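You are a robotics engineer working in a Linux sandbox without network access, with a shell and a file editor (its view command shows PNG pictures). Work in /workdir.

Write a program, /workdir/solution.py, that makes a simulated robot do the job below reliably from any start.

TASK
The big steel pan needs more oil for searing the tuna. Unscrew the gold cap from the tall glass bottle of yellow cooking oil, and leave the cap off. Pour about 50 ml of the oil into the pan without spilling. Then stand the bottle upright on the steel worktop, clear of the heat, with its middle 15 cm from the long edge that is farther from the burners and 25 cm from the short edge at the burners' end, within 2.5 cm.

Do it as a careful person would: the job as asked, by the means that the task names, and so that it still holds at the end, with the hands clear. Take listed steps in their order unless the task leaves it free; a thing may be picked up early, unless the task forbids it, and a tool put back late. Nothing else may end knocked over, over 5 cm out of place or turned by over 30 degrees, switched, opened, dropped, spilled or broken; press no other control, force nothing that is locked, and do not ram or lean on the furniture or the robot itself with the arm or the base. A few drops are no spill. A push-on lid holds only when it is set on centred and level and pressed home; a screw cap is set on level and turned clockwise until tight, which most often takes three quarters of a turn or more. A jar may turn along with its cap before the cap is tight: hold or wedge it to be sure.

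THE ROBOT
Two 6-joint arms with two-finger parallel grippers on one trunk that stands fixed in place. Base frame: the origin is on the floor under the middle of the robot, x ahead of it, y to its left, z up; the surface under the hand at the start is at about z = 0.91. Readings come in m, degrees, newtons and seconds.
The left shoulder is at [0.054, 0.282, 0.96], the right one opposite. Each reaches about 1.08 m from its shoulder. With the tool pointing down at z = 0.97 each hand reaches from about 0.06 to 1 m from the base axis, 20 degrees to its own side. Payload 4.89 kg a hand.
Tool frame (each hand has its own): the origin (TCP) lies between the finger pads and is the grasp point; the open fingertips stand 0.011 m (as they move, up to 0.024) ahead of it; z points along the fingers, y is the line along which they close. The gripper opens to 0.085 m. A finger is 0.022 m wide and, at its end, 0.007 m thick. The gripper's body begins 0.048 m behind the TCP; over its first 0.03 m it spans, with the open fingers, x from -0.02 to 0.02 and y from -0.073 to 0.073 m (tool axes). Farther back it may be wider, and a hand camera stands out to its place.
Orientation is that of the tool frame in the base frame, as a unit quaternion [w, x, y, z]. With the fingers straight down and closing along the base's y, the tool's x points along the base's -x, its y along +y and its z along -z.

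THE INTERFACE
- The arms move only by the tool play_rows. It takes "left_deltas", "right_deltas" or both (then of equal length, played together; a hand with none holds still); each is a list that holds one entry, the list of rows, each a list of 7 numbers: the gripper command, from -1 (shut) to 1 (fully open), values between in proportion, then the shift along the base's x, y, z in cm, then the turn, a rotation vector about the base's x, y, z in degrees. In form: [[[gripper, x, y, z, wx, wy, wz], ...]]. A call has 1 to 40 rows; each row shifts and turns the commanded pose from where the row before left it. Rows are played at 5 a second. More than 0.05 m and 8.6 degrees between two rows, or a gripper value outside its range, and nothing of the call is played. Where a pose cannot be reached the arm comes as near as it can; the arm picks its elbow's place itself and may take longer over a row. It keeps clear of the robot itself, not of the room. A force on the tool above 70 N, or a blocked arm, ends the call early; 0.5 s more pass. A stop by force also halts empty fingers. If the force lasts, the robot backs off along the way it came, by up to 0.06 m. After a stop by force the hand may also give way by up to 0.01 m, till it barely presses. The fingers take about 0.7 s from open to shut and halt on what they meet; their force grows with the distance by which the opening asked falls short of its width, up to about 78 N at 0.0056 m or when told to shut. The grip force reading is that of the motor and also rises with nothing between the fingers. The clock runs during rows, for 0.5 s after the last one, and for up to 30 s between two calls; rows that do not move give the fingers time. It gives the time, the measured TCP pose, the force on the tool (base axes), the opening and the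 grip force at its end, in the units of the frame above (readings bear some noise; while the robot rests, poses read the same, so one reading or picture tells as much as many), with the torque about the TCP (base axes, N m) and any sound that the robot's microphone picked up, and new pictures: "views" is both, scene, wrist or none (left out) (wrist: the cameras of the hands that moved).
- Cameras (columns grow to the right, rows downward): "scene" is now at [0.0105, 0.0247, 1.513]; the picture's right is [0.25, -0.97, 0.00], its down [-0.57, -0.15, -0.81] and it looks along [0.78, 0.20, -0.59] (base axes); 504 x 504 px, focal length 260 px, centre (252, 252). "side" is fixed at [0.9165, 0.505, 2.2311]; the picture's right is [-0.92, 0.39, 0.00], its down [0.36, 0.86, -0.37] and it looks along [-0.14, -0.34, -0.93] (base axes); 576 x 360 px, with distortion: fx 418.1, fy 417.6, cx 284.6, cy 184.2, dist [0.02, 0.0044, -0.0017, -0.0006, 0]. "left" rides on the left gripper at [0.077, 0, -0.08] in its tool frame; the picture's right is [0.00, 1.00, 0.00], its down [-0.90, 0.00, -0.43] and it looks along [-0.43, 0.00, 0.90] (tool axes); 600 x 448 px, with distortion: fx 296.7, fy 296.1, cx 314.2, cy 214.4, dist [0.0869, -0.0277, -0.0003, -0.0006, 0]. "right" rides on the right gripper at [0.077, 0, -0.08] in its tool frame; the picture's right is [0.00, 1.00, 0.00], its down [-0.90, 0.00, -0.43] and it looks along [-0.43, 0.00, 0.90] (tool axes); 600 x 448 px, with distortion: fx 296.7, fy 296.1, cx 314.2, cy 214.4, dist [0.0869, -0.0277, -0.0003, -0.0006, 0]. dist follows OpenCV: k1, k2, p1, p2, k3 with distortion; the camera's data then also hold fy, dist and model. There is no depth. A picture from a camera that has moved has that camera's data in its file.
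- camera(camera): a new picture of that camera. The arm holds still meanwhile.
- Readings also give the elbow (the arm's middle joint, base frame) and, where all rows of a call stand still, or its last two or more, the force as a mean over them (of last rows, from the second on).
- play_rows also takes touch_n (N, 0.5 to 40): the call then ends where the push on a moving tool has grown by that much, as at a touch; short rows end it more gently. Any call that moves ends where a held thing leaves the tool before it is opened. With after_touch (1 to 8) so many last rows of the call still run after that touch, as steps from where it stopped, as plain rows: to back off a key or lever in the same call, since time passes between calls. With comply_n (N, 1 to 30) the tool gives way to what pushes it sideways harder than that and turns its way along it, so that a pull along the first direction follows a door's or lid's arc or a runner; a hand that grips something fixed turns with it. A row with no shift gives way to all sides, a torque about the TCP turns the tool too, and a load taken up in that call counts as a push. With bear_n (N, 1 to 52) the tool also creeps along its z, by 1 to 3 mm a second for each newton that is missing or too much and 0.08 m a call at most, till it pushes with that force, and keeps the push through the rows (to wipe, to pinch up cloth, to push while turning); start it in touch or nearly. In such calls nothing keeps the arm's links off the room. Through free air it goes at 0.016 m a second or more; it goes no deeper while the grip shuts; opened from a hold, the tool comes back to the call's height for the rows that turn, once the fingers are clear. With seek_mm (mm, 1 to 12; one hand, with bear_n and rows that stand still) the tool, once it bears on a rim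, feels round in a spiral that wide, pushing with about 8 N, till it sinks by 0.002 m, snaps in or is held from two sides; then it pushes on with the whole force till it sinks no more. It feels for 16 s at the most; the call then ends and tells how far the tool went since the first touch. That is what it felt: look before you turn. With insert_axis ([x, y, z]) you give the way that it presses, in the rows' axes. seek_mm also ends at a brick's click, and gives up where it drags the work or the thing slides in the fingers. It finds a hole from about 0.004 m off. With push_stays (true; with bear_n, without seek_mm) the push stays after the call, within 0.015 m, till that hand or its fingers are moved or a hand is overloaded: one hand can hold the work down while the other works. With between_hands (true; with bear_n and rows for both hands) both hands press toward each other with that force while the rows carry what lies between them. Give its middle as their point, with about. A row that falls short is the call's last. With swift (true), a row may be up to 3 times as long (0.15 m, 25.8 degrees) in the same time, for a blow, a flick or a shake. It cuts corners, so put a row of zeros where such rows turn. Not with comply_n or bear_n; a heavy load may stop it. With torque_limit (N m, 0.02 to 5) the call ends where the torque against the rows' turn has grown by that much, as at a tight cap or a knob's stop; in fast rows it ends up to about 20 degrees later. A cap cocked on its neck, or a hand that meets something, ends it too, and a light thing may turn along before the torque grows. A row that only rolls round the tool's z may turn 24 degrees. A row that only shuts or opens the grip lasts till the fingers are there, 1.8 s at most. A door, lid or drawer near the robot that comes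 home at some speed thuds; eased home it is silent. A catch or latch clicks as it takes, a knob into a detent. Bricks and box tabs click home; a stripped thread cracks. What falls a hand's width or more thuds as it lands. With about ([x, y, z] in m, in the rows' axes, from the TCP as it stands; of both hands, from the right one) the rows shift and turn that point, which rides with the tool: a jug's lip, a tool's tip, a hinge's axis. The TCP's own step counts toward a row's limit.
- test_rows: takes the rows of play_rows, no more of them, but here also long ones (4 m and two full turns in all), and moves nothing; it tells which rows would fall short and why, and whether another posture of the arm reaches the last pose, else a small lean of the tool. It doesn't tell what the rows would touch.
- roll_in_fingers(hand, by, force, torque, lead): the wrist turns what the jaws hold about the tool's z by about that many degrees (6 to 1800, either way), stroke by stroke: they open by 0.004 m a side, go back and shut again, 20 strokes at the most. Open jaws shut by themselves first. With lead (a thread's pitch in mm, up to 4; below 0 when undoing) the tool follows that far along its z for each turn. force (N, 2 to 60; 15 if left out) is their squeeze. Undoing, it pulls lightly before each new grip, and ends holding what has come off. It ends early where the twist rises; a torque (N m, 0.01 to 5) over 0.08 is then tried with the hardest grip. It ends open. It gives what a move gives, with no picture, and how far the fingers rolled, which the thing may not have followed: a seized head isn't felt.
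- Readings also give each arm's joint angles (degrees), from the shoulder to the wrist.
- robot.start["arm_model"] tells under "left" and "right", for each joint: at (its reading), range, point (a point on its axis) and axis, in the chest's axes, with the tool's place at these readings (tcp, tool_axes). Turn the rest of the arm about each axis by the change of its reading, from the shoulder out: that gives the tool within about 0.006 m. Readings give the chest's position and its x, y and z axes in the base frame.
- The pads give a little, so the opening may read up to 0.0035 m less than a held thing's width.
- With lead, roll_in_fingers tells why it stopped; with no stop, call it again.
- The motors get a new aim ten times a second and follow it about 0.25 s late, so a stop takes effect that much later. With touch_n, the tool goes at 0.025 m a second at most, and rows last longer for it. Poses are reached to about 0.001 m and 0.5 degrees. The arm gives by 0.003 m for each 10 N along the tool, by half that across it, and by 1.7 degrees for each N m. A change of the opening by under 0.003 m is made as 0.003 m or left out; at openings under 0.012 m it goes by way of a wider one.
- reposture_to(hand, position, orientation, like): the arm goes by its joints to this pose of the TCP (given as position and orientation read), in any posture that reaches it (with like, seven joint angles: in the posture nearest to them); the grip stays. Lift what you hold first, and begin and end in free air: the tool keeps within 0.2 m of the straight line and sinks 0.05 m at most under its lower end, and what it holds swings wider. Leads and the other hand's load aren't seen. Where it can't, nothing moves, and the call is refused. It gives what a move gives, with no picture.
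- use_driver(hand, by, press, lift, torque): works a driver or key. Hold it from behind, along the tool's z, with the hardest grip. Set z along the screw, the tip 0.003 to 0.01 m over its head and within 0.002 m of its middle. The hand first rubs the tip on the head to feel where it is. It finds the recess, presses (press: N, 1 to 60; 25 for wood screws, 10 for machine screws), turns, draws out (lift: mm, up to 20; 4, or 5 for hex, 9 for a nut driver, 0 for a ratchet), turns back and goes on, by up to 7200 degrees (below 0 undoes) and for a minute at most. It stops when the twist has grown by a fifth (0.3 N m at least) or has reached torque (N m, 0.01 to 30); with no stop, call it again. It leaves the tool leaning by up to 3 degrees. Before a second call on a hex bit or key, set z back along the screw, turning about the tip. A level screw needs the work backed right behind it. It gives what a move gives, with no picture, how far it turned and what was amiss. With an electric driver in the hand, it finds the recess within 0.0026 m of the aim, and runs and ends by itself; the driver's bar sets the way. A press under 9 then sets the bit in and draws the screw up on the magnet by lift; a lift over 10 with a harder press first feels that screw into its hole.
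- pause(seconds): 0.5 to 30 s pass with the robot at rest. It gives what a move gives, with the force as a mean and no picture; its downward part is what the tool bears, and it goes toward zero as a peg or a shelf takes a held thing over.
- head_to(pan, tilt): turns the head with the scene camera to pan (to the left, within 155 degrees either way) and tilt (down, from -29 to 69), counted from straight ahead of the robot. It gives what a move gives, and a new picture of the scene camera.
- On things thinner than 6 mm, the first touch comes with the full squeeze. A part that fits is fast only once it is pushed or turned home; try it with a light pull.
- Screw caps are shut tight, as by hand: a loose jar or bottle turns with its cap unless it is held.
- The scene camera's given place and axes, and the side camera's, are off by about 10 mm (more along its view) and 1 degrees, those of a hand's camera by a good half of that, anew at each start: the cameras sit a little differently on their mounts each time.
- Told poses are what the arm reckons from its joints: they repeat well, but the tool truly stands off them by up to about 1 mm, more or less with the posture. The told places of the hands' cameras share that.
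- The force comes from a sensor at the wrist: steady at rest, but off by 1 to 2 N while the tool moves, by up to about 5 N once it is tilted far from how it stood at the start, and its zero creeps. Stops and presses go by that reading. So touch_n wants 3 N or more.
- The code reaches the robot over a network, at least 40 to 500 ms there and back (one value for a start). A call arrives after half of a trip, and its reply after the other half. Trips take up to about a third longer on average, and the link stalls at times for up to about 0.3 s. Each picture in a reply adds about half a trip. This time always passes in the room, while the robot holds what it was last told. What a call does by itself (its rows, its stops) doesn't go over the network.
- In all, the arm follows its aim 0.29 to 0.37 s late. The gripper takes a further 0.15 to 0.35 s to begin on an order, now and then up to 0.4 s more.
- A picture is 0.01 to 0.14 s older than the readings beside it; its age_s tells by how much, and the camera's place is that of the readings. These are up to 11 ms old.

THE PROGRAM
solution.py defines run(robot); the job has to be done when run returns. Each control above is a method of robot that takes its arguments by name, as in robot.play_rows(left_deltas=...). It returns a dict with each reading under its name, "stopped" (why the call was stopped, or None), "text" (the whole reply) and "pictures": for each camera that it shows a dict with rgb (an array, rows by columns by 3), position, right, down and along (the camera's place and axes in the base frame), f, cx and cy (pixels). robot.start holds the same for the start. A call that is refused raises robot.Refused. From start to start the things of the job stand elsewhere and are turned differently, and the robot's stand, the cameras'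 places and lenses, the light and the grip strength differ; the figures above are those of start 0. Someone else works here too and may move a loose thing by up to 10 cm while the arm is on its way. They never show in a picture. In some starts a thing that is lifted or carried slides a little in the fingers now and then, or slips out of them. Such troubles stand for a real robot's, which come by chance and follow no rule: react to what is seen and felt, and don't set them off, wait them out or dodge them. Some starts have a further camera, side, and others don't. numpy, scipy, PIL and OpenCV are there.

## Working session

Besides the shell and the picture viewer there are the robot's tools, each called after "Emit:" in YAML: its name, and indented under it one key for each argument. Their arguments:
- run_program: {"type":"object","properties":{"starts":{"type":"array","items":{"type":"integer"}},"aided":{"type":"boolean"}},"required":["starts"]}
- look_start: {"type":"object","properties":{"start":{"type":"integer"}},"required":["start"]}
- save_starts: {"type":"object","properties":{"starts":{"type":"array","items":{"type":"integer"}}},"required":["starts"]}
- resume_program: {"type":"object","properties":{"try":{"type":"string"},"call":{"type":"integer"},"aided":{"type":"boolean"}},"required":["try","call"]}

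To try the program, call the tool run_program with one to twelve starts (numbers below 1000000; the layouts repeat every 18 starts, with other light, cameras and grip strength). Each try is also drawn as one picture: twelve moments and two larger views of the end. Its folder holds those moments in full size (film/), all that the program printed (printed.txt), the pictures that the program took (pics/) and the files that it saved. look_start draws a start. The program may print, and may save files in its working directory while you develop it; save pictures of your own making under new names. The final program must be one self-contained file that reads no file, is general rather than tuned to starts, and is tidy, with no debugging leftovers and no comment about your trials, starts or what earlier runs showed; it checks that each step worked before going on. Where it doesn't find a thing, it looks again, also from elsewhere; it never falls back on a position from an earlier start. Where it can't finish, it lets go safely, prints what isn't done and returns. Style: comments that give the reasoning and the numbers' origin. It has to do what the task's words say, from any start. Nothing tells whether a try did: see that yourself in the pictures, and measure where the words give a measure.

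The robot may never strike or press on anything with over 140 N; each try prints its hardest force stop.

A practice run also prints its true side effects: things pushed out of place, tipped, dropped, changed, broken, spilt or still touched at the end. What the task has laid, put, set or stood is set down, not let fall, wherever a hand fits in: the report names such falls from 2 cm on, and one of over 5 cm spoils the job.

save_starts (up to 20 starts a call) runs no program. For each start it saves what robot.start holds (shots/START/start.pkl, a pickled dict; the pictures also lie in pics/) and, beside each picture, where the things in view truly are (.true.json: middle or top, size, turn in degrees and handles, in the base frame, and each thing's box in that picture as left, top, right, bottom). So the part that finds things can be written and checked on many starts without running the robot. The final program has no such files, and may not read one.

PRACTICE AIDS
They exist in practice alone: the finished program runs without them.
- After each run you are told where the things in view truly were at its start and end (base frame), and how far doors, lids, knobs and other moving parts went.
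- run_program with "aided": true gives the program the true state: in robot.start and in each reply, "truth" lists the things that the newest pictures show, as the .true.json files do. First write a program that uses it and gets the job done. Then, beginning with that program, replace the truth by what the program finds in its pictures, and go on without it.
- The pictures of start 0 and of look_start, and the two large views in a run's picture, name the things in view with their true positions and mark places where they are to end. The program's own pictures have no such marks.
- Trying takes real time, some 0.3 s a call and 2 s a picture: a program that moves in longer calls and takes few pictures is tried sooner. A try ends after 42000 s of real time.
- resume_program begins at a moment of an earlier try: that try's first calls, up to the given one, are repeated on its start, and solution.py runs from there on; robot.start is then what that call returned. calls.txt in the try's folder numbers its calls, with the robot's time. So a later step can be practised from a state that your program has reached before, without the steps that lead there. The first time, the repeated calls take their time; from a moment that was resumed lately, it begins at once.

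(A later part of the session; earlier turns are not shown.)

```bash
cd /workdir && cat src/a_head.py src/b_see.py
```

```text
"""Unscrew the oil bottle, pour 50 ml into the pan and stand the bottle at its place.

The left hand holds the bottle from the side throughout, the right hand looks from above and
takes the cap off. The wrist's force sensor is too coarse for 46 g of oil, so the left hand's
camera reads the oil's level through the glass, and the oil is poured in measured dips.
"""
import cv2
import numpy as np
from scipy import ndimage
from scipy.spatial.transform import Rotation

UP = np.array([0.0, 0.0, 1.0])

# From the task and the robot's description (m, ml).
WORKTOP_Z = 0.91
FROM_LONG_EDGE, FROM_SHORT_EDGE = 0.15, 0.25
DOSE = 50.0

# Measures of the things (m). The bottle is square, with labels on two opposite faces.
BOTTLE_WIDTH, BOTTLE_HEIGHT = 0.062, 0.288
SHOULDER_HEIGHT = 0.192
CAP_RADIUS, CAP_TOP, CAP_LENGTH = 0.0163, 0.291, 0.02
PAN_RADIUS, PAN_RIM_Z, PAN_FLOOR_Z = 0.138, 0.995, 0.937


class Trouble(Exception):
    """A step can't be finished."""


def flat(heading):
    """The level unit vector at this heading (degrees from x toward y)."""
    return np.array([np.cos(np.radians(heading)), np.sin(np.radians(heading)), 0.0])


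def bearing(vector):
    return float(np.degrees(np.arctan2(vector[1], vector[0])))


def at_height(point, z):
    return np.array([point[0], point[1], z])


def turn(axis, degrees):
    return Rotation.from_rotvec(np.asarray(axis) * degrees, degrees=True).as_matrix()


def aim(heading, pitch):
    """Tool axes for fingers that point at this heading, pitched down, and close level."""
    z = flat(heading) * np.cos(np.radians(pitch)) - UP * np.sin(np.radians(pitch))
    y = flat(heading + 90)
    return np.column_stack([np.cross(y, z), y, z])


def ramp(value, low, high):
    return np.clip((value - low) / (high - low), 0, 1)


# ---------------------------------------------------------------------------------------------
# Seeing

class View:
    """A picture with its camera's geometry."""

    def __init__(self, picture, shift=0.0):
        self.rgb = np.asarray(picture["rgb"], np.float32)
        self.origin = np.asarray(picture["position"], float) + shift
        self.axes = np.array([picture["right"], picture["down"], picture["along"]], float)
        self.matrix = np.array([[picture["f"], 0, picture["cx"]],
                                [0, picture.get("fy", picture["f"]), picture["cy"]], [0, 0, 1]])
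        self.dist = np.asarray(picture.get("dist", np.zeros(5)), float)

    def colours(self, points):
        """The colours seen at a grid of points, and which of the points are in the picture."""
        local = (points - self.origin) @ self.axes.T
        depth = np.maximum(local[..., 2], 1e-3)
        x, y = local[..., 0] / depth, local[..., 1] / depth
        r2 = x * x + y * y
        k1, k2, p1, p2, k3 = self.dist
        bend = 1 + r2 * (k1 + r2 * (k2 + r2 * k3))
        u = (x * bend + 2 * p1 * x * y + p2 * (r2 + 2 * x * x)) * self.matrix[0, 0] + self.matrix[0, 2]
        v = (y * bend + 2 * p2 * x * y + p1 * (r2 + 2 * y * y)) * self.matrix[1, 1] + self.matrix[1, 2]
        rows, columns = self.rgb.shape[:2]
        # Beyond the picture's corners (r2 about 2) the distortion polynomial folds back.
        seen = (r2 < 2.2) & (u >= 2) & (u <= columns - 3) & (v >= 2) & (v <= rows - 3)
        u, v = (np.where(seen, a, 0).astype(np.float32) for a in (u, v))
        return cv2.remap(self.rgb, u, v, cv2.INTER_LINEAR), seen

    def plan(self, centre, half, step):
        """The picture laid out on the level plane through centre: colours, seen, points."""
        ticks = np.arange(-round(half / step), round(half / step) + 1) * step
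        x, y = np.meshgrid(ticks, ticks, indexing="ij")
        points = np.asarray(centre) + np.dstack([x, y, 0 * x])
        return (*self.colours(points), points)

    def ray(self, column, row):
        x, y = cv2.undistortPoints(np.array([[[column, row]]], float), self.matrix, self.dist)[0, 0]
        return np.array([x, y, 1]) @ self.axes

    def on_plane(self, column, row, z):
        """Where a pixel's ray meets the level plane at z; None if it doesn't."""
        ray = self.ray(column, row)
        reach = (z - self.origin[2]) / ray[2]
        return self.origin + reach * ray if reach > 0 else None


def hsv(rgb):
    """Hue (degrees, -60 to 300), saturation (0 to 1) and value (0 to 255)."""
    hue, saturation, value = cv2.split(cv2.cvtColor(np.ascontiguousarray(rgb), cv2.COLOR_RGB2HSV))
    return (hue + 60) % 360 - 60, saturation, value


def gold(rgb):
    """0 to 1. The cap's hue is 35 to 55 degrees; floor and wood lie under 30, walls are pale."""
    hue, saturation, value = hsv(rgb)
    return (ramp(hue, 28, 34) * ramp(hue, 68, 60) * ramp(saturation, 0.35, 0.55)
            * ramp(value, 25, 45))


def cap_candidates(view):
    """Places where a gold spot may be the cap of a standing bottle, the likeliest first."""
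    strength = gold(view.rgb)
    count, labels, stats, middles = cv2.connectedComponentsWithStats((strength > 0.5).astype(np.uint8))
    found = []
    for i in range(1, count):
        spot = view.on_plane(*middles[i], WORKTOP_Z + CAP_TOP - CAP_LENGTH / 2)
        # Farther out than this no arm could take it.
        if spot is None or not (0.25 < spot[0] < 0.95 and abs(spot[1]) < 0.6):
            continue
        depth = (spot - view.origin) @ view.axes[2]
        size = stats[i, cv2.CC_STAT_AREA] / (2 * CAP_RADIUS * view.matrix[0, 0] / depth) ** 2
        if not 0.15 < size < 3:
            continue
        # The oil shows straight below the cap, just over the worktop.
        foot = np.array([[at_height(spot, WORKTOP_Z + z) + view.axes[0] * side
                          for side in np.linspace(-0.02, 0.02, 9)] for z in np.linspace(0, 0.04, 9)])
        colours, seen = view.colours(foot)
        found.append((min(size, 1 / size) * (0.3 + np.mean(gold(colours) * seen)), spot))
    return [at_height(spot, WORKTOP_Z) for _, spot in sorted(found, key=lambda f: -f[0])]


def spread(image, kernel):
    return cv2.filter2D(np.float32(image), -1, np.float32(kernel), borderType=cv2.BORDER_CONSTANT)


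def best_circle(colours, seen, radii, inside):
    """The cell that a circle of one of these radii (in cells) is centred on, and the share of
    its outline that shows. Only circles that hold a fair part of the mask inside count."""
    shade = np.log(colours + 10)
    slope = ndimage.gaussian_filter(shade, (1, 1, 0), order=(1, 0, 0)) \
        + 1j * ndimage.gaussian_filter(shade, (1, 1, 0), order=(0, 1, 0))
    # Squaring doubles the angle, so an edge counts whichever side is brighter: metal has glare.
    edges = (slope ** 2).mean(axis=2) / (np.sqrt((abs(slope) ** 2).mean(axis=2)) + 0.02) ** 2
    edges *= ndimage.binary_erosion(seen, iterations=4)
    ticks = np.arange(-round(max(radii)) - 5, round(max(radii)) + 6)
    offset = ticks[:, None] + 1j * ticks[None, :]
    score = 0
    for radius in radii:
        ring = np.exp(-0.5 * ((abs(offset) - radius) / 1.2) ** 2)
        kernel = ring / ring.sum() * np.exp(2j * np.angle(offset))
        score = np.maximum(score, spread(edges.real, kernel.real) + spread(edges.imag, kernel.imag))
    disc = abs(offset) < 0.75 * max(radii)
    score *= ramp(spread(inside * seen, disc / disc.sum()), 0.1, 0.35)
    peak = np.unravel_index(np.argmax(score), score.shape)
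    return peak, float(score[peak])


def find_cap(view, near, reach):
    """The middle of the cap's top in a close view from above, within reach of near; or None."""
    step = 0.0005
    colours, seen, points = view.plan(near, reach + 0.03, step)
    # The camera's height is a few percent off, and so is the cap's apparent size.
    radii = CAP_RADIUS / step * np.array([0.9, 0.95, 1, 1.05, 1.1])
    peak, score = best_circle(colours, seen, radii, gold(colours))
    return points[peak] if score > 0.3 else None


def shoulder_scores(view, cap):
    """For each whole degree of yaw, how well a square fits the dark line round the shoulder."""
    step = 0.0005
    colours, _, _ = view.plan(at_height(cap, WORKTOP_Z + SHOULDER_HEIGHT), 0.06, step)
    shade = np.log(colours.mean(axis=2) + 10)
    middle = len(shade) // 2
    side, run, slack = (round(v / step) for v in (BOTTLE_WIDTH / 2 - 0.001, 0.018, 0.006))
    scores = np.zeros(180)
    for yaw in range(180):
        turned = cv2.warpAffine(shade, cv2.getRotationMatrix2D((middle, middle), -yaw, 1), shade.shape)
        # Limiting each pixel's share keeps a burner or a knob behind the glass from taking over.
        valley = np.clip(ndimage.gaussian_filter1d(turned, 2, axis=0, order=2), -0.02, 0.02)
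        profile = ndimage.maximum_filter1d(valley[:, middle - run:middle + run + 1].mean(axis=1), 3)
        shifts = middle + np.arange(-slack, slack + 1)
        scores[yaw] = np.max(profile[shifts - side] + profile[shifts + side])
    return scores[:90] + scores[90:]


def find_pan(view):
    """The middle of the pan's rim; or None."""
    step = 0.003
    colours, seen, points = view.plan([0.8, 0.1, PAN_RIM_Z], 0.5, step)
    # Plates are white and burners black, while the pan's floor is a pale brown.
    hue, saturation, value = hsv(colours)
    brown = (hue > 10) & (hue < 65) & (saturation > 0.15) & (value > 40) & (value < 190)
    peak, score = best_circle(colours, seen, [PAN_RADIUS / step], brown)
    return points[peak] if score > 0.3 else None


def fit_line(points):
    """The line that most of the points lie on, as a point and a direction; or None."""
    best = np.zeros(len(points), bool)
    for i in range(0, len(points) - 30, 3):
        direction = points[i + 30] - points[i]
        near = abs(np.cross(points - points[i], direction)[:, 2]) < 0.004 * np.linalg.norm(direction)
        if near.sum() > best.sum():
            best = near
    if best.sum() < max(60, 0.4 * len(points)):
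        return None
    middle = points[best].mean(axis=0)
    return middle, np.linalg.svd(points[best] - middle, full_matrices=False)[2][0]


def find_goal(view):
    """The bottle's place, from a view down on the near long edge and the left short edge."""
    colours, seen, points = view.plan(at_height(view.origin + [0.1, 0, 0], WORKTOP_Z), 0.4, 0.002)
    _, saturation, value = hsv(colours)
    # The steel is pale and bright; the floor is dark red, the robot dark grey.
    bright = np.median(value[180:220, 150:200])
    steel = ndimage.binary_opening(seen & (saturation < 0.35) & (value > 0.55 * bright), iterations=3)
    labels, count = ndimage.label(steel)
    if not count:
        return None
    top = labels == 1 + np.argmax(np.bincount(labels.ravel())[1:])
    inside = ndimage.binary_erosion(seen, iterations=4)
    last = len(top) - 1
    near = [(np.argmax(top[:, j]), j) for j in range(last) if top[:, j].any()]
    left = [(i, last - np.argmax(top[i, ::-1])) for i in range(last) if top[i].any()]
    normals, offsets = [], []
    for edge, inward, distance in ((near, flat(0), FROM_LONG_EDGE), (left, flat(-90), FROM_SHORT_EDGE)):
        line = fit_line(np.array([points[at] for at in edge if inside[at]]))
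        if line is None:
            return None
        normal = np.cross(UP, line[1])
        if abs(normal @ inward) < 0.9:
            return None
        normal *= np.sign(normal @ inward)
        normals.append(normal[:2])
        offsets.append(normal @ line[0] + distance)
    return at_height(np.linalg.solve(normals, offsets), WORKTOP_Z)


def face_view(view, foot, heading, half, heights):
    """The picture laid out on the plane of the bottle's near face, for a camera that looks at
    this heading: colours and seen by height and sideways offset, and those offsets."""
    sides = np.arange(-half, half, 0.0005)
    face = np.asarray(foot) - flat(heading) * BOTTLE_WIDTH / 2
    points = face + heights[:, None, None] * UP + sides[None, :, None] * flat(heading + 90)
    return (*view.colours(points), sides)


def amber(rgb):
    """Oil takes green and blue out of what lies behind it: about 1, against 0.3 for glass."""
    shade = np.log(rgb + 4)
    return 2 * shade[..., 0] - shade[..., 1] - shade[..., 2]


def find_foot(view, foot, heading):
    """Where the bottle stands, by the oil that shows under its label in a level view; or None."""
    heights = np.arange(-0.012, 0.026, 0.0005)
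    colours, seen, sides = face_view(view, foot, heading, 0.08, heights)
    strength = ndimage.gaussian_filter(amber(colours), 1.5)
    steel = np.percentile(strength[seen], 25)
    oil = seen & (strength > steel + 0.3)
    labels, count = ndimage.label(ndimage.binary_closing(oil[heights > 0.01].mean(axis=0) > 0.3, iterations=8))
    if not count:
        return None
    columns = labels == 1 + np.argmax(np.bincount(labels)[1:])
    if not 0.65 < np.ptp(sides[columns]) / BOTTLE_WIDTH < 1.2:
        return None
    # A foot that stands farther off than thought shows higher up, by similar triangles.
    bottom = heights[np.argmax(oil[:, columns].mean(axis=1) > 0.4)]
    point = foot - flat(heading) * BOTTLE_WIDTH / 2 + flat(heading + 90) * sides[columns].mean() + bottom * UP
    ray = point - view.origin
    return view.origin + ray * (WORKTOP_Z - view.origin[2]) / ray[2] + flat(heading) * BOTTLE_WIDTH / 2


def print_share(view, foot, heading):
    """The share of dark strokes where both labels carry text; bare glass has next to none."""
    colours, seen, _ = face_view(view, foot, heading, 0.02, np.arange(0.092, 0.125, 0.00025))
    shade = ndimage.gaussian_filter(np.log(colours[..., 2] + 10), 1)
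    strokes = ndimage.grey_closing(shade, size=13) - shade > 0.25
    return float(np.mean(strokes[ndimage.binary_erosion(seen, iterations=8)]))


def oil_level(view, foot, heading):
    """The oil's height over foot, seen through a clear face; or None."""
    step = 0.0002
    heights = np.arange(-0.02, 0.16, step)
    colours, seen, _ = face_view(view, foot, heading, 0.018, heights)
    rows = seen.all(axis=1)
    blur = 0.0008 / step
    fall = -ndimage.gaussian_filter1d(amber(colours[rows]), blur, axis=0, order=1, mode="nearest")
    # The level runs right across the face, unlike things behind it. Scaled to the step's height.
    fall = np.median(fall, axis=1) * blur * np.sqrt(2 * np.pi)
    peaks = (fall == ndimage.maximum_filter1d(fall, 15)) & (fall > max(0.2, 0.4 * fall.max()))
    # Dark things behind the oil make further steps, but only below the level.
    return float(heights[rows][peaks][-1]) if peaks.any() else None


def camera_shift(view, position, axes, gap):
    """How far a hand's camera sits from its told place (tool axes), by where the corners of
    the open fingertips show against the worktop; or None."""
    shade = ndimage.gaussian_filter(view.rgb.max(axis=2), 0.7)
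    corners, rays = [], []
    for side in (-1, 1):
        # A finger is 0.022 m wide and its tip stands 0.011 m ahead of the TCP.
        corner = position + axes @ [0.011, side * gap / 2, 0.011]
        told = view.matrix @ view.axes @ (corner - view.origin)
        left, top = (max(0, round(v) - 70) for v in told[:2] / told[2])
        window = shade[top:top + 140, left:left + 140]
        labels, count = ndimage.label(window < 0.6 * np.median(window[:40]))
        if not count:
            return None
        rows, columns = np.nonzero(labels == 1 + np.argmax(np.bincount(labels.ravel())[1:]))
        # The corner is the finger's pixel farthest up and inward.
        tip = rows + side * columns <= np.min(rows + side * columns) + 1
        corners.append(corner)
        rays.append(view.ray(left + columns[tip].mean() - side, top + rows[tip].mean() - 1))
    across = [np.eye(3) - np.outer(ray, ray) / (ray @ ray) for ray in rays]
    origin = np.linalg.solve(sum(across), sum(a @ corner for a, corner in zip(across, corners)))
    miss = np.linalg.norm(across[0] @ (origin - corners[0]))
    shift = (origin - view.origin) @ axes
    return shift if miss < 0.002 and np.linalg.norm(shift) < 0.03 else None
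```

```bash
cd /workdir && cat src/c_move.py src/d_job.py dev/dry.py dev/trace.py; ls runs
```

```text
# ---------------------------------------------------------------------------------------------
# Moving

OPEN, SHUT = 1.0, -1.0
# Steps per row (m, degrees): with an empty hand, with the bottle, and close to things.
FREE, CARRY, NEAR = (0.035, 7.0), (0.015, 4.0), (0.008, 3.0)


class Hand:
    """One arm with its gripper and camera. Rows add up on the commanded pose, which is kept
    here, so that a pose asked for twice is the same pose."""

    def __init__(self, robot, side):
        self.robot, self.side = robot, side
        self.reading = robot.start
        self.grip = OPEN
        self.camera_shift = np.zeros(3)
        self.commanded = self.pose
        model = robot.start["arm_model"][side]
        self.base = np.add(robot.start["chest position"], model["point"][0])

    def read(self, name):
        return self.reading[f"{self.side}_{name}"]

    @property
    def pose(self):
        w, x, y, z = self.read("orientation")
        return np.array(self.read("position")), Rotation.from_quat([x, y, z, w]).as_matrix()

    @property
    def gap(self):
        return self.read("finger_gap")

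    def look(self):
        picture = self.robot.camera(camera=self.side)["pictures"][self.side]
        return View(picture, self.pose[1] @ self.camera_shift)

    def rows_through(self, poses, pace):
        rows = []
        position, axes = self.commanded
        for next_position, next_axes in poses:
            shift = np.asarray(next_position) - position
            swing = Rotation.from_matrix(next_axes @ axes.T).as_rotvec(degrees=True)
            count = max(1, int(np.ceil(max(np.linalg.norm(shift) / pace[0], np.linalg.norm(swing) / pace[1]))))
            rows += [[self.grip, *(100 * shift / count).tolist(), *(swing / count).tolist()]] * count
            position, axes = np.asarray(next_position), next_axes
        return rows

    def follow(self, poses, pace, **options):
        """Plays the way through the poses. Returns "done", "stopped" or "short"."""
        rows = self.rows_through(poses, pace)
        for first in range(0, len(rows), 40):
            deltas = {f"{self.side}_deltas": [rows[first:first + 40]]}
            self.reading = self.robot.play_rows(**deltas, **options)
            short = "out of reach" in self.reading["text"]
            if self.reading["stopped"] or short:
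                self.commanded = self.pose
                return "short" if short else "stopped"
        self.commanded = np.asarray(poses[-1][0], float), poses[-1][1]
        if np.linalg.norm(self.pose[0] - self.commanded[0]) > 0.012:
            self.commanded = self.pose
            return "short"
        return "done"

    def move(self, *poses, pace=FREE):
        outcome = self.follow(poses, pace)
        if outcome != "done":
            raise Trouble(f"the {self.side} arm didn't get to {np.round(poses[-1][0], 2)}: "
                          f"{self.reading['stopped'] or 'out of reach'}")

    def shift(self, by, pace=NEAR):
        self.move((self.commanded[0] + by, self.commanded[1]), pace=pace)

    def feel(self, by, force):
        """Shifts slowly till something pushes back; tells whether it did."""
        axes = self.commanded[1]
        outcome = self.follow([(self.commanded[0] + by, axes)], (0.003, 3.0), touch_n=force)
        if outcome == "short":
            raise Trouble(f"the {self.side} arm is at the end of its reach")
        self.commanded = self.commanded[0], axes
        return outcome == "stopped"

    def jaws(self, grip):
        self.grip = grip
        self.follow([self.commanded], NEAR)


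# ---------------------------------------------------------------------------------------------
# The job

# The hand's camera leans 25 degrees against the fingers, so with this pitch it looks level at
# the oil; the pitch also keeps the wrist well over the worktop.
PITCH = 25
# Near the bottle's centre of mass, with 7 cm of straight wall above in case it slides.
GRIP_HEIGHT = 0.12
# The TCP stops this much short of the bottle's axis, which leaves the palm 5 mm of room.
GRIP_SHORT = 0.003
STAND_OFF = 0.10
# The bottle is opened and gauged where both arms reach with ease, on the worktop's free part.
# With this heading the left arm stays on its own side.
STATION, STATION_HEADING = np.array([0.55, 0.0, WORKTOP_Z]), -70
# The fingertips then pass 5 cm over the cap, and an arm that points down reaches 0.7 m.
LOOK_Z, LOOK_REACH = WORKTOP_Z + 0.36, 0.70
RIGHT_REST = np.array([0.36, -0.44, 1.31]), aim(0, 90)
LEFT_REST = np.array([0.40, 0.27, 1.31]), aim(0, 90)
CAP_SPOT = np.array([0.40, -0.26, WORKTOP_Z])

# The bottle tips 65 degrees to the left of the fingers: one pad then bears it from below, and
# the wrist stays above the pan and away from its singular posture.
POUR_HEADING, POUR_TOWARD = -55, 10
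# The lower finger's knuckle, 0.073 m under the bottle's axis, then clears the pan's rim.
MOUTH_Z = PAN_RIM_Z + 0.075
ML_PER_M = 2950.0
ENOUGH = DOSE - 5


def grip_pose(foot, heading, height=GRIP_HEIGHT, back=0.0):
    return foot + height * UP - flat(heading) * (GRIP_SHORT + back), aim(heading, PITCH)


def dip_angle(volume, dose):
    return 92.5 - (volume - 220) / 32 + dose / 15


class Job:
    def __init__(self, robot):
        self.robot = robot
        self.left, self.right = Hand(robot, "left"), Hand(robot, "right")
        self.goal = None
        self.poured = 0.0
        # While the left hand holds the bottle: the middle of its foot in the tool's frame.
        self.held = None

    # -- Looking about

    def survey(self):
        """Finds the bottle's place from the worktop's edges, and the left camera's true seat."""
        left = self.left
        self.right.move(RIGHT_REST)
        for spot in ([0.5, 0.3, 1.27], [0.55, 0.38, 1.25], [0.47, 0.38, 1.22]):
            left.move((at_height(left.commanded[0], 1.31), left.commanded[1]), (spot, aim(-90, 90)))
            shift = camera_shift(left.look(), *left.pose, left.gap)
            if shift is not None:
                left.camera_shift = shift
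                break
        else:
            raise Trouble("the left camera doesn't show its fingertips")
        goals = []
        for x, y, heading in ((0.38, 0.36, -60), (0.36, 0.25, 0), (0.3, 0.35, 0), (0.42, 0.15, 20)):
            left.move(([x, y, 1.31], aim(heading, 90)))
            goal = find_goal(left.look())
            if goal is None:
                continue
            agreeing = [other for other in goals if np.linalg.norm(other - goal) < 0.025]
            goals.append(goal)
            if agreeing:
                self.goal = np.mean([goal, *agreeing], axis=0)
                return left.move(LEFT_REST)
        raise Trouble("the worktop's corner wasn't found")

    def over(self, spot):
        """The right hand's place for a look down at spot, and the heading of its arm there."""
        outward = at_height(spot - self.right.base, 0)
        heading = bearing(outward)
        place = self.right.base + flat(heading) * min(np.linalg.norm(outward), LOOK_REACH)
        return at_height(place, LOOK_Z), heading

    def sight_cap(self, near):
        """Looks down on the capped bottle twice, the hand turned by half a turn in between,
        which cancels the camera's offset. Returns the bottle's foot and yaw, or None."""
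        right = self.right
        cap = at_height(near, WORKTOP_Z + CAP_TOP)
        for _ in range(3):
            place, heading = self.over(cap)
            views, caps = [], []
            for roll in (90, -90):
                right.move((place, aim(heading, 90)), (place, aim(heading + roll, 90)))
                views.append(right.look())
                caps.append(find_cap(views[-1], cap, 0.13))
            seen = [found for found in caps if found is not None]
            if not seen:
                return None
            if len(seen) == 2 and np.linalg.norm(seen[0] - seen[1]) < 0.045:
                cap = np.mean(seen, axis=0)
                if np.linalg.norm(self.over(cap)[0] - place) < 0.035:
                    scores = sum(shoulder_scores(view, found) for view, found in zip(views, caps))
                    yaw = int(np.argmax(ndimage.gaussian_filter1d(scores, 1.5, mode="wrap")))
                    return at_height(cap, WORKTOP_Z), yaw
            else:
                cap = seen[-1]
        return None

    def rest_right(self):
        position, axes = self.right.commanded
        self.right.move((at_height(position, max(position[2], LOOK_Z)), axes), RIGHT_REST)

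    def find_bottle(self):
        """The head's camera proposes places and the right hand's camera checks them; failing
        that, the hand searches the worktop itself."""
        def guesses():
            for pan in (-8, 15):
                self.rest_right()
                yield from cap_candidates(View(self.robot.head_to(pan=pan, tilt=35)["pictures"]["scene"]))[:2]
            yield from ([x, y, WORKTOP_Z] for y in (-0.3, -0.1, 0.1) for x in (0.45, 0.65))

        for guess in guesses():
            found = self.sight_cap(guess)
            if found:
                self.rest_right()
                return found
        raise Trouble("no standing bottle with a gold cap was found")

    def locate_pan(self):
        for x, y, heading in ((0.62, -0.22, 55), (0.68, -0.25, 70), (0.6, -0.3, 40)):
            self.right.move(([x, y, 1.3], aim(heading, 72)))
            pan = find_pan(self.right.look())
            if pan is not None:
                return pan
        raise Trouble("the pan wasn't found")

    # -- Holding the bottle

    @property
    def heading(self):
        return bearing(self.left.commanded[1][:, 1]) - 90

    @property
    def foot(self):
        position, axes = self.left.pose
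        return position + axes @ self.held

    def holding(self):
        return abs(self.left.gap - BOTTLE_WIDTH) < 0.003

    def note_hold(self, foot):
        position, axes = self.left.pose
        self.held = (at_height(foot, WORKTOP_Z) - position) @ axes

    def grasp(self, foot, heading):
        """From the stand-off: checks that the bottle is still there, goes in and shuts."""
        left = self.left
        for back in (STAND_OFF, 0.055):
            left.move(grip_pose(foot, heading, back=back), pace=NEAR)
            seen = find_foot(left.look(), foot, heading)
            if seen is None or np.linalg.norm(seen - foot) > 0.018:
                return False
            foot = foot + flat(heading + 90) * ((seen - foot) @ flat(heading + 90))
        if left.feel(grip_pose(foot, heading)[0] - left.commanded[0], 6):
            return False
        # A bottle that is caught askew reads wider; a turn of the hand lays the pads flat.
        for twist in (0, 6, -6):
            left.move(grip_pose(foot, heading + twist), pace=NEAR)
            left.jaws(SHUT)
            if self.holding():
                self.note_hold(foot)
                return True
            missed = left.gap < BOTTLE_WIDTH
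            left.jaws(OPEN)
            if missed:
                break
        return False

    def let_go(self):
        self.left.jaws(OPEN)
        self.held = None
        self.left.shift(-flat(self.heading) * STAND_OFF)

    def regrip(self, foot):
        """Takes the standing bottle anew at the right place."""
        self.left.jaws(OPEN)
        self.left.move(grip_pose(at_height(foot, WORKTOP_Z), self.heading), pace=NEAR)
        self.left.jaws(SHUT)
        if not self.holding():
            raise Trouble("the bottle is no longer between the fingers")
        self.note_hold(foot)

    def carried(self, foot, heading, clearance=0.015):
        """The hand's pose with the upright bottle this high over foot."""
        axes = aim(heading, PITCH)
        return at_height(foot, WORKTOP_Z + clearance) - axes @ self.held, axes

    def set_down(self):
        """Lowers the bottle till the worktop bears it, which also tells if it has slid."""
        if not self.left.feel(-0.035 * UP, 5):
            raise Trouble("the bottle didn't meet the worktop")
        self.note_hold(self.foot)
        if self.left.pose[0][2] - WORKTOP_Z > GRIP_HEIGHT + 0.006 or not self.holding():
            self.regrip(self.foot)

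    def carry(self, foot, heading):
        self.left.move(self.carried(self.foot, self.heading), pace=NEAR)
        self.left.move(self.carried(foot, heading), pace=CARRY)
        self.set_down()

    def fetch_bottle(self):
        """Brings the bottle to the station, held so that a clear face is toward the camera."""
        left = self.left
        for _ in range(4):
            foot, yaw = self.find_bottle()
            # Of the four faces, the one nearest to the arm's own plane, which passes 0.134 m
            # beside the wrist.
            outward = at_height(foot - left.base, 0)
            natural = bearing(outward) + np.degrees(np.arcsin(0.134 / np.linalg.norm(outward)))
            heading = natural + (yaw - natural + 45) % 90 - 45
            above = grip_pose(foot, heading, GRIP_HEIGHT + 0.2, STAND_OFF + 0.03)
            left.move(above, grip_pose(foot, heading, back=STAND_OFF))
            if self.grasp(foot, heading):
                break
            left.move(grip_pose(foot, heading, back=STAND_OFF), pace=NEAR)
            left.move(above, LEFT_REST)
        else:
            raise Trouble("the bottle couldn't be grasped")
        if print_share(left.look(), self.foot, self.heading) < 0.05:
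            return self.carry(STATION, STATION_HEADING)
        self.carry(STATION, STATION_HEADING + 90)
        self.let_go()
        left.move(*(grip_pose(STATION, STATION_HEADING + by, back=STAND_OFF) for by in range(75, -1, -15)))
        if not self.grasp(STATION, STATION_HEADING):
            raise Trouble("the bottle couldn't be taken by its labelled faces")

    # -- The cap

    def take_cap_off(self):
        right = self.right
        for _ in range(3):
            found = self.sight_cap(self.foot)
            if not found:
                raise Trouble("the cap isn't to be seen on the bottle")
            foot = found[0]
            if np.linalg.norm(foot - self.foot) > 0.005:
                self.regrip(foot)
                continue
            self.note_hold(foot)
            axes = aim(self.over(foot)[1], 90)
            right.move((at_height(foot, LOOK_Z), axes), (foot + (CAP_TOP + 0.03) * UP, axes))
            if right.feel(-(0.03 + CAP_LENGTH / 2) * UP, 6):
                right.shift(0.05 * UP)
                continue
            for _ in range(2):
                right.reading = self.robot.roll_in_fingers(hand="right", by=-900, force=40, torque=2.0, lead=-3)
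                if right.reading["stopped"]:
                    break
            right.commanded = right.pose
            if "come off" in (right.reading["stopped"] or ""):
                right.grip = SHUT
                right.shift(0.05 * UP)
                return self.put_cap_down()
            right.jaws(OPEN)
            right.shift(0.06 * UP)
        raise Trouble("the cap didn't come off")

    def put_cap_down(self):
        right = self.right
        position, axes = right.commanded
        roll = right.read("joint angles")[6]
        beside = position + flat(bearing(CAP_SPOT - position)) * 0.16
        right.move((beside, turn(UP, roll / 2) @ axes), (CAP_SPOT + 0.06 * UP, turn(UP, roll) @ axes))
        right.feel(-0.06 * UP, 4)
        right.jaws(OPEN)
        right.shift(0.15 * UP, FREE)
        right.look()
        self.rest_right()

    # -- The oil

    def gauge(self):
        """The oil in the standing bottle (ml)."""
        for _ in range(3):
            level = oil_level(self.left.look(), self.foot, self.heading)
            if level is not None:
                return (level - 0.006) * ML_PER_M
        raise Trouble("the oil's level isn't to be seen")

    def tipped(self, pan, angle):
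        """The hand's pose with the bottle tipped toward the pan by this angle."""
        toward = flat(POUR_TOWARD)
        start, upright = self.carried(pan - toward * 0.29, POUR_HEADING, 0.02)
        mouth = self.held + BOTTLE_HEIGHT * UP @ upright
        axes = turn(flat(POUR_TOWARD + 90), angle) @ upright
        level = at_height(pan - toward * 0.02, MOUTH_Z) - turn(flat(POUR_TOWARD + 90), 92) @ upright @ mouth
        share = np.sin(np.radians(90 * min(angle / 80, 1)))
        return start + (level - start) * [share ** 2, share ** 2, share], axes

    def dip(self, pan, angle):
        left = self.left
        left.move(self.carried(self.foot, self.heading), self.tipped(pan, 0), pace=CARRY)
        left.look()
        left.move(*(self.tipped(pan, a) for a in np.linspace(0, 72, 19)))
        down = [*np.linspace(72, angle - 4, 9)[1:], *(angle - np.array([2.5, 1.5, 0.75, 0.25])), *[angle] * 10]
        back = angle - np.array([1, 3, 6, 10, 15, 20, 25, 30])
        left.move(*(self.tipped(pan, a) for a in [*down, *back]))
        left.move(*(self.tipped(pan, a) for a in np.linspace(back[-1], 0, 14)))
        left.move(self.carried(STATION, STATION_HEADING), pace=CARRY)
        self.set_down()

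    def pour(self):
        full = volume = self.gauge()
        offset = 0.0
        for number in range(6):
            wanted = (DOSE - self.poured) * (0.5 if number == 0 else 1)
            angle = dip_angle(volume, wanted) + offset
            self.dip(self.locate_pan(), angle)
            left_over = self.gauge()
            offset = angle - dip_angle(volume, max(volume - left_over, 0))
            volume = left_over
            self.poured = full - volume
            if self.poured >= ENOUGH:
                return
        raise Trouble("the oil doesn't run as it should")

    def stand_bottle(self):
        self.rest_right()
        self.carry(self.goal, -95)
        self.let_go()
        seen = find_foot(self.left.look(), self.goal, self.heading)
        self.left.shift(0.15 * UP, FREE)


def run(robot):
    job = Job(robot)
    job.survey()
    job.fetch_bottle()
    job.take_cap_off()
    job.pour()
    job.stand_bottle()

def _pour(self):
    self.gauge(); self.dip(self.locate_pan(), 77); self.gauge(); self.poured = 50
Job.pour = _pour

# ---- development tracing
import pickle as _pk, traceback as _tb, inspect as _ins
_LOG = open('trace.txt', 'w', buffering=1); _REC = []; _T = {'t': 0, 'truth': None}
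def _f(x):
    if isinstance(x, (tuple, list)): return '(' + ' '.join(_f(v) for v in x) + ')'
    if isinstance(x, np.ndarray): return str(np.round(x, 4).tolist()) if x.size < 5 else '[..]'
    if isinstance(x, float): return '%.4f' % x
    return str(x) if isinstance(x, (int, str, bool, type(None))) else '.'
def _log(*a): print('%6.1f' % _T['t'], *a, file=_LOG)
def _wrap(name):
    fn = globals()[name]
    def w(*a, **k):
        r = fn(*a, **k); _log('  ', name, _f(a[1:]), '->', _f(r))
        _REC.append((name, {**a[0].__dict__, 'rgb': a[0].rgb.astype(np.uint8)}, a[1:], r, _T['truth'], _T['t'])); return r
    globals()[name] = w
for _n in ('cap_candidates', 'find_cap', 'find_pan', 'find_goal', 'find_foot', 'print_share', 'oil_level', 'camera_shift'): _wrap(_n)
def _wrapm(name):
    fn = getattr(Job, name)
    def w(s, *a, **k):
        _log(name, _f(a)); r = fn(s, *a, **k)
        _log('/' + name, _f(r), 'L', _f(s.left.pose[0]), s.left.gap, s.left.read('grip_force'), s.left.read('ft_force'), 'R', _f(s.right.pose[0]), s.right.gap); return r
    setattr(Job, name, w)
for _n, _v in list(Job.__dict__.items()):
    if _ins.isfunction(_v) and _n not in ('__init__', 'over', 'holding', 'note_hold', 'carried', 'tipped', 'rest_right'): _wrapm(_n)
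class _Spy:
    def __init__(s, r): s._r = r; s.start = r.start; s.Refused = r.Refused; s.log = []
    def __getattr__(s, n):
        def c(**k):
            o = getattr(s._r, n)(**k); _T['t'] = o.get('time', _T['t'])
            s.log.append((n, k, {a: b for a, b in o.items() if a != 'pictures'}))
            if o.get('pictures') and o.get('truth'):
                _T['truth'] = o['truth']; _log('    true', *[(t['name'][:6], t['centre'], t['yaw'], t['tilt']) for t in o['truth'] if t['name'] in ('lid', 'canola oil bottle')])
            if o.get('stopped') and 'as much as was asked' not in o['stopped']: _log('  STOP', n, o['stopped'])
            if 'out of reach' in o.get('text', ''): _log('  SHORT', [l for l in o['text'].split('\n') if 'reach' in l or 'joint angles' in l])
            for l in o.get('text', '').split('\n'):
                if 'sound' in l or 'heard' in l: _log('  SOUND', l)
            return o
        return c
_run = run
def run(robot):
    spy = _Spy(robot)
    try: _run(spy)
    except Exception: _log(_tb.format_exc()); print(_tb.format_exc()[-300:])
    finally: _pk.dump(_REC, open('rec.pkl', 'wb')); _pk.dump(spy.log, open('log.pkl', 'wb'))
002_start0
003_start0
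004_start1
004_start2
004_start3
004_start4
```

Emit:
run_program:
  starts: [5,6,7,8,9,10]
  aided: true

```text
start 5: the program ran to its end; ended at 11 s after 7 calls; force stops 0; side effects: none; picture: runs/005_start5/film.png
truly, at the start (base frame, m): canola oil bottle middle [0.536, -0.222, 1.054], turned -80.0 degrees; saute pan middle [0.942, 0.206, 0.993], turned 38.0 degrees; island back strip top [0.37, -0.43, 0.91], turned 90.0 degrees; lid middle [0.536, -0.222, 1.191], turned -80.0 degrees
truly, at the end (base frame, m): canola oil bottle middle [0.536, -0.222, 1.054], turned -80.0 degrees; saute pan middle [0.942, 0.206, 0.993], turned 38.0 degrees; island back strip top [0.37, -0.43, 0.91], turned 90.0 degrees; lid middle [0.536, -0.222, 1.191], turned -80.0 degrees; pepper mill middle [0.56, -0.59, 1.0], turned 90.0 degrees; timer dial middle [0.58, -0.424, 0.941], turned to 0.0 degrees (shut 0.0, open 240.0); timer start button middle [0.596, -0.479, 0.934], slid to -0.0 (shut 0.0, open 0.002); kitchen timer middle [0.58, -0.45, 0.921], turned 90.0 degrees
truly, parts that move: timer dial turns from 0 (shut) to 240 (open) degrees: 0 at the start, 0 to 0 on the way, 0 at the end; timer start button slides from 0 (shut) to 2 (open) mm: -0 at the start, -0 to -0 on the way, -0 at the end
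~~~~~^^
  File "solution.py", line 782, in w
    _log(name, _f(a)); r = fn(s, *a, **k)
                           ~~^^^^^^^^^^^^
  File "solution.py", line 479, in survey
    raise Trouble("the left camera doesn't show its fingertips")
<run_path>.Trouble: the left camera doesn't show its fingertips

start 6: the program ran to its end; ended at 13 s after 7 calls; force stops 0; side effects: none; picture: runs/005_start6/film.png
truly, at the start (base frame, m): canola oil bottle middle [0.646, -0.095, 1.054], turned 53.0 degrees; saute pan middle [0.992, 0.256, 0.993], turned 38.0 degrees; island back strip top [0.42, -0.38, 0.91], turned 90.0 degrees; lid middle [0.646, -0.095, 1.191], turned 53.0 degrees
truly, at the end (base frame, m): canola oil bottle middle [0.646, -0.095, 1.054], turned 53.0 degrees; saute pan middle [0.992, 0.256, 0.993], turned 38.0 degrees; island back strip top [0.42, -0.38, 0.91], turned 90.0 degrees; pepper mill middle [0.61, -0.54, 1.0], turned 90.0 degrees
~~~~~^^
  File "solution.py", line 782, in w
    _log(name, _f(a)); r = fn(s, *a, **k)
                           ~~^^^^^^^^^^^^
  File "solution.py", line 479, in survey
    raise Trouble("the left camera doesn't show its fingertips")
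<run_path>.Trouble: the left camera doesn't show its fingertips

start 7: the program ran to its end; ended at 11 s after 7 calls; force stops 0; side effects: none; picture: runs/005_start7/film.png
truly, at the start (base frame, m): canola oil bottle middle [0.623, -0.115, 1.054], turned -12.0 degrees; saute pan middle [0.942, 0.256, 0.993], turned 38.0 degrees; island back strip top [0.37, -0.38, 0.91], turned 90.0 degrees; lid middle [0.623, -0.115, 1.191], turned -12.0 degrees
truly, at the end (base frame, m): canola oil bottle middle [0.623, -0.115, 1.054], turned -12.0 degrees; saute pan middle [0.942, 0.256, 0.993], turned 38.0 degrees; island back strip top [0.37, -0.38, 0.91], turned 90.0 degrees; pepper mill middle [0.56, -0.54, 1.0], turned 90.0 degrees; lid middle [0.623, -0.115, 1.191], turned -12.0 degrees; timer dial middle [0.58, -0.374, 0.941], turned to 0.0 degrees (shut 0.0, open 240.0); timer start button middle [0.596, -0.429, 0.934], slid to -0.0 (shut 0.0, open 0.002); kitchen timer middle [0.58, -0.4, 0.921], turned 90.0 degrees
truly, parts that move: timer dial turns from 0 (shut) to 240 (open) degrees: 0 at the start, 0 to 0 on the way, 0 at the end; timer start button slides from 0 (shut) to 2 (open) mm: -0 at the start, -0 to -0 on the way, -0 at the end
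~~~~~^^
  File "solution.py", line 782, in w
    _log(name, _f(a)); r = fn(s, *a, **k)
                           ~~^^^^^^^^^^^^
  File "solution.py", line 479, in survey
    raise Trouble("the left camera doesn't show its fingertips")
<run_path>.Trouble: the left camera doesn't show its fingertips

start 8: the program ran to its end; ended at 10 s after 7 calls; force stops 0; side effects: none; picture: runs/005_start8/film.png
truly, at the start (base frame, m): canola oil bottle middle [0.607, -0.096, 1.054], turned 139.0 degrees; saute pan middle [0.992, 0.256, 0.993], turned 38.0 degrees; island back strip top [0.42, -0.38, 0.91], turned 90.0 degrees; lid middle [0.607, -0.096, 1.191], turned 139.0 degrees
truly, at the end (base frame, m): canola oil bottle middle [0.607, -0.096, 1.054], turned 139.0 degrees; saute pan middle [0.992, 0.256, 0.993], turned 38.0 degrees; island back strip top [0.42, -0.38, 0.91], turned 90.0 degrees; pepper mill middle [0.61, -0.54, 1.0], turned 90.0 degrees; lid middle [0.607, -0.096, 1.191], turned 139.0 degrees
~~~~~^^
  File "solution.py", line 782, in w
    _log(name, _f(a)); r = fn(s, *a, **k)
                           ~~^^^^^^^^^^^^
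  File "solution.py", line 479, in survey
    raise Trouble("the left camera doesn't show its fingertips")
<run_path>.Trouble: the left camera doesn't show its fingertips

start 9: the program ran to its end; ended at 79 s after 38 calls; force stops 0; side effects: none; picture: runs/005_start9/film.png
truly, at the start (base frame, m): canola oil bottle middle [0.658, -0.086, 1.054], turned -153.0 degrees; saute pan middle [0.942, 0.256, 0.993], turned 38.0 degrees; island back strip top [0.37, -0.38, 0.91], turned 90.0 degrees; lid middle [0.658, -0.086, 1.191], turned -153.0 degrees
truly, at the end (base frame, m): canola oil bottle middle [0.553, 0.002, 1.054], turned -71.0 degrees; saute pan middle [0.942, 0.256, 0.993], turned 38.0 degrees; island back strip top [0.37, -0.38, 0.91], turned 90.0 degrees; lid middle [0.553, 0.002, 1.191], turned -71.0 degrees; pilot igniter button middle [0.708, -0.275, 0.923], slid to -0.0 (shut 0.0, open 0.005); burner grate middle [0.857, -0.063, 0.92], turned 91.0 degrees; drip bowl middle [0.857, -0.063, 0.893], turned 90.0 degrees; timer dial middle [0.58, -0.374, 0.941], turned to 0.0 degrees (shut 0.0, open 240.0); left burner knob middle [0.795, -0.275, 0.926], turned to 0.0 degrees (shut 0.0, open 180.0); pepper mill middle [0.56, -0.54, 1.0], turned 90.0 degrees; burner grate middle [0.857, 0.222, 0.92], turned 90.0 degrees; drip bowl middle [0.857, 0.222, 0.893], turned 90.0 degrees; kitchen timer middle [0.58, -0.4, 0.921], turned 90.0 degrees; timer start button middle [0.596, -0.429, 0.934], slid to -0.0 (shut 0.0, open 0.002)
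truly, parts that move: timer dial turns from 0 (shut) to 240 (open) degrees: 0 at the start, 0 to 0 on the way, 0 at the end; timer start button slides from 0 (shut) to 2 (open) mm: -0 at the start, -0 to -0 on the way, -0 at the end; pilot igniter button slides from 0 (shut) to 5 (open) mm: -0 at the start, -0 to -0 on the way, -0 at the end; left burner knob turns from 0 (shut) to 180 (open) degrees: 0 at the start, 0 to 0 on the way, 0 at the end; right burner knob turns from 0 (shut) to 180 (open) degrees: 0 at the start, 0 to 0 on the way, 0 at the end
^^^^^^^^^^^^^^^^^^^^^^^^^^^
  File "solution.py", line 400, in move
    raise Trouble(f"the {self.side} arm didn't get to {np.round(poses[-1][0], 2)}: "
                  f"{self.reading['stopped'] or 'out of reach'}")
<run_path>.Trouble: the left arm didn't get to [ 0.45 -0.03  1.03]: out of reach

start 10: the program ran to its end; ended at 9 s after 7 calls; force stops 0; side effects: none; picture: runs/005_start10/film.png
truly, at the start (base frame, m): canola oil bottle middle [0.609, -0.264, 1.054], turned 157.0 degrees; saute pan middle [0.942, 0.206, 0.993], turned 38.0 degrees; island back strip top [0.37, -0.43, 0.91], turned 90.0 degrees; lid middle [0.609, -0.264, 1.191], turned 157.0 degrees
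truly, at the end (base frame, m): canola oil bottle middle [0.609, -0.264, 1.054], turned 157.0 degrees; saute pan middle [0.942, 0.206, 0.993], turned 38.0 degrees; island back strip top [0.37, -0.43, 0.91], turned 90.0 degrees; lid middle [0.609, -0.264, 1.191], turned 157.0 degrees; pepper mill middle [0.56, -0.59, 1.0], turned 90.0 degrees; timer dial middle [0.58, -0.424, 0.941], turned to 0.0 degrees (shut 0.0, open 240.0); timer start button middle [0.596, -0.479, 0.934], slid to -0.0 (shut 0.0, open 0.002); kitchen timer middle [0.58, -0.45, 0.921], turned 90.0 degrees
truly, parts that move: timer dial turns from 0 (shut) to 240 (open) degrees: 0 at the start, 0 to 0 on the way, 0 at the end; timer start button slides from 0 (shut) to 2 (open) mm: -0 at the start, -0 to -0 on the way, -0 at the end
~~~~~^^
  File "solution.py", line 782, in w
    _log(name, _f(a)); r = fn(s, *a, **k)
                           ~~^^^^^^^^^^^^
  File "solution.py", line 479, in survey
    raise Trouble("the left camera doesn't show its fingertips")
<run_path>.Trouble: the left camera doesn't show its fingertips
```

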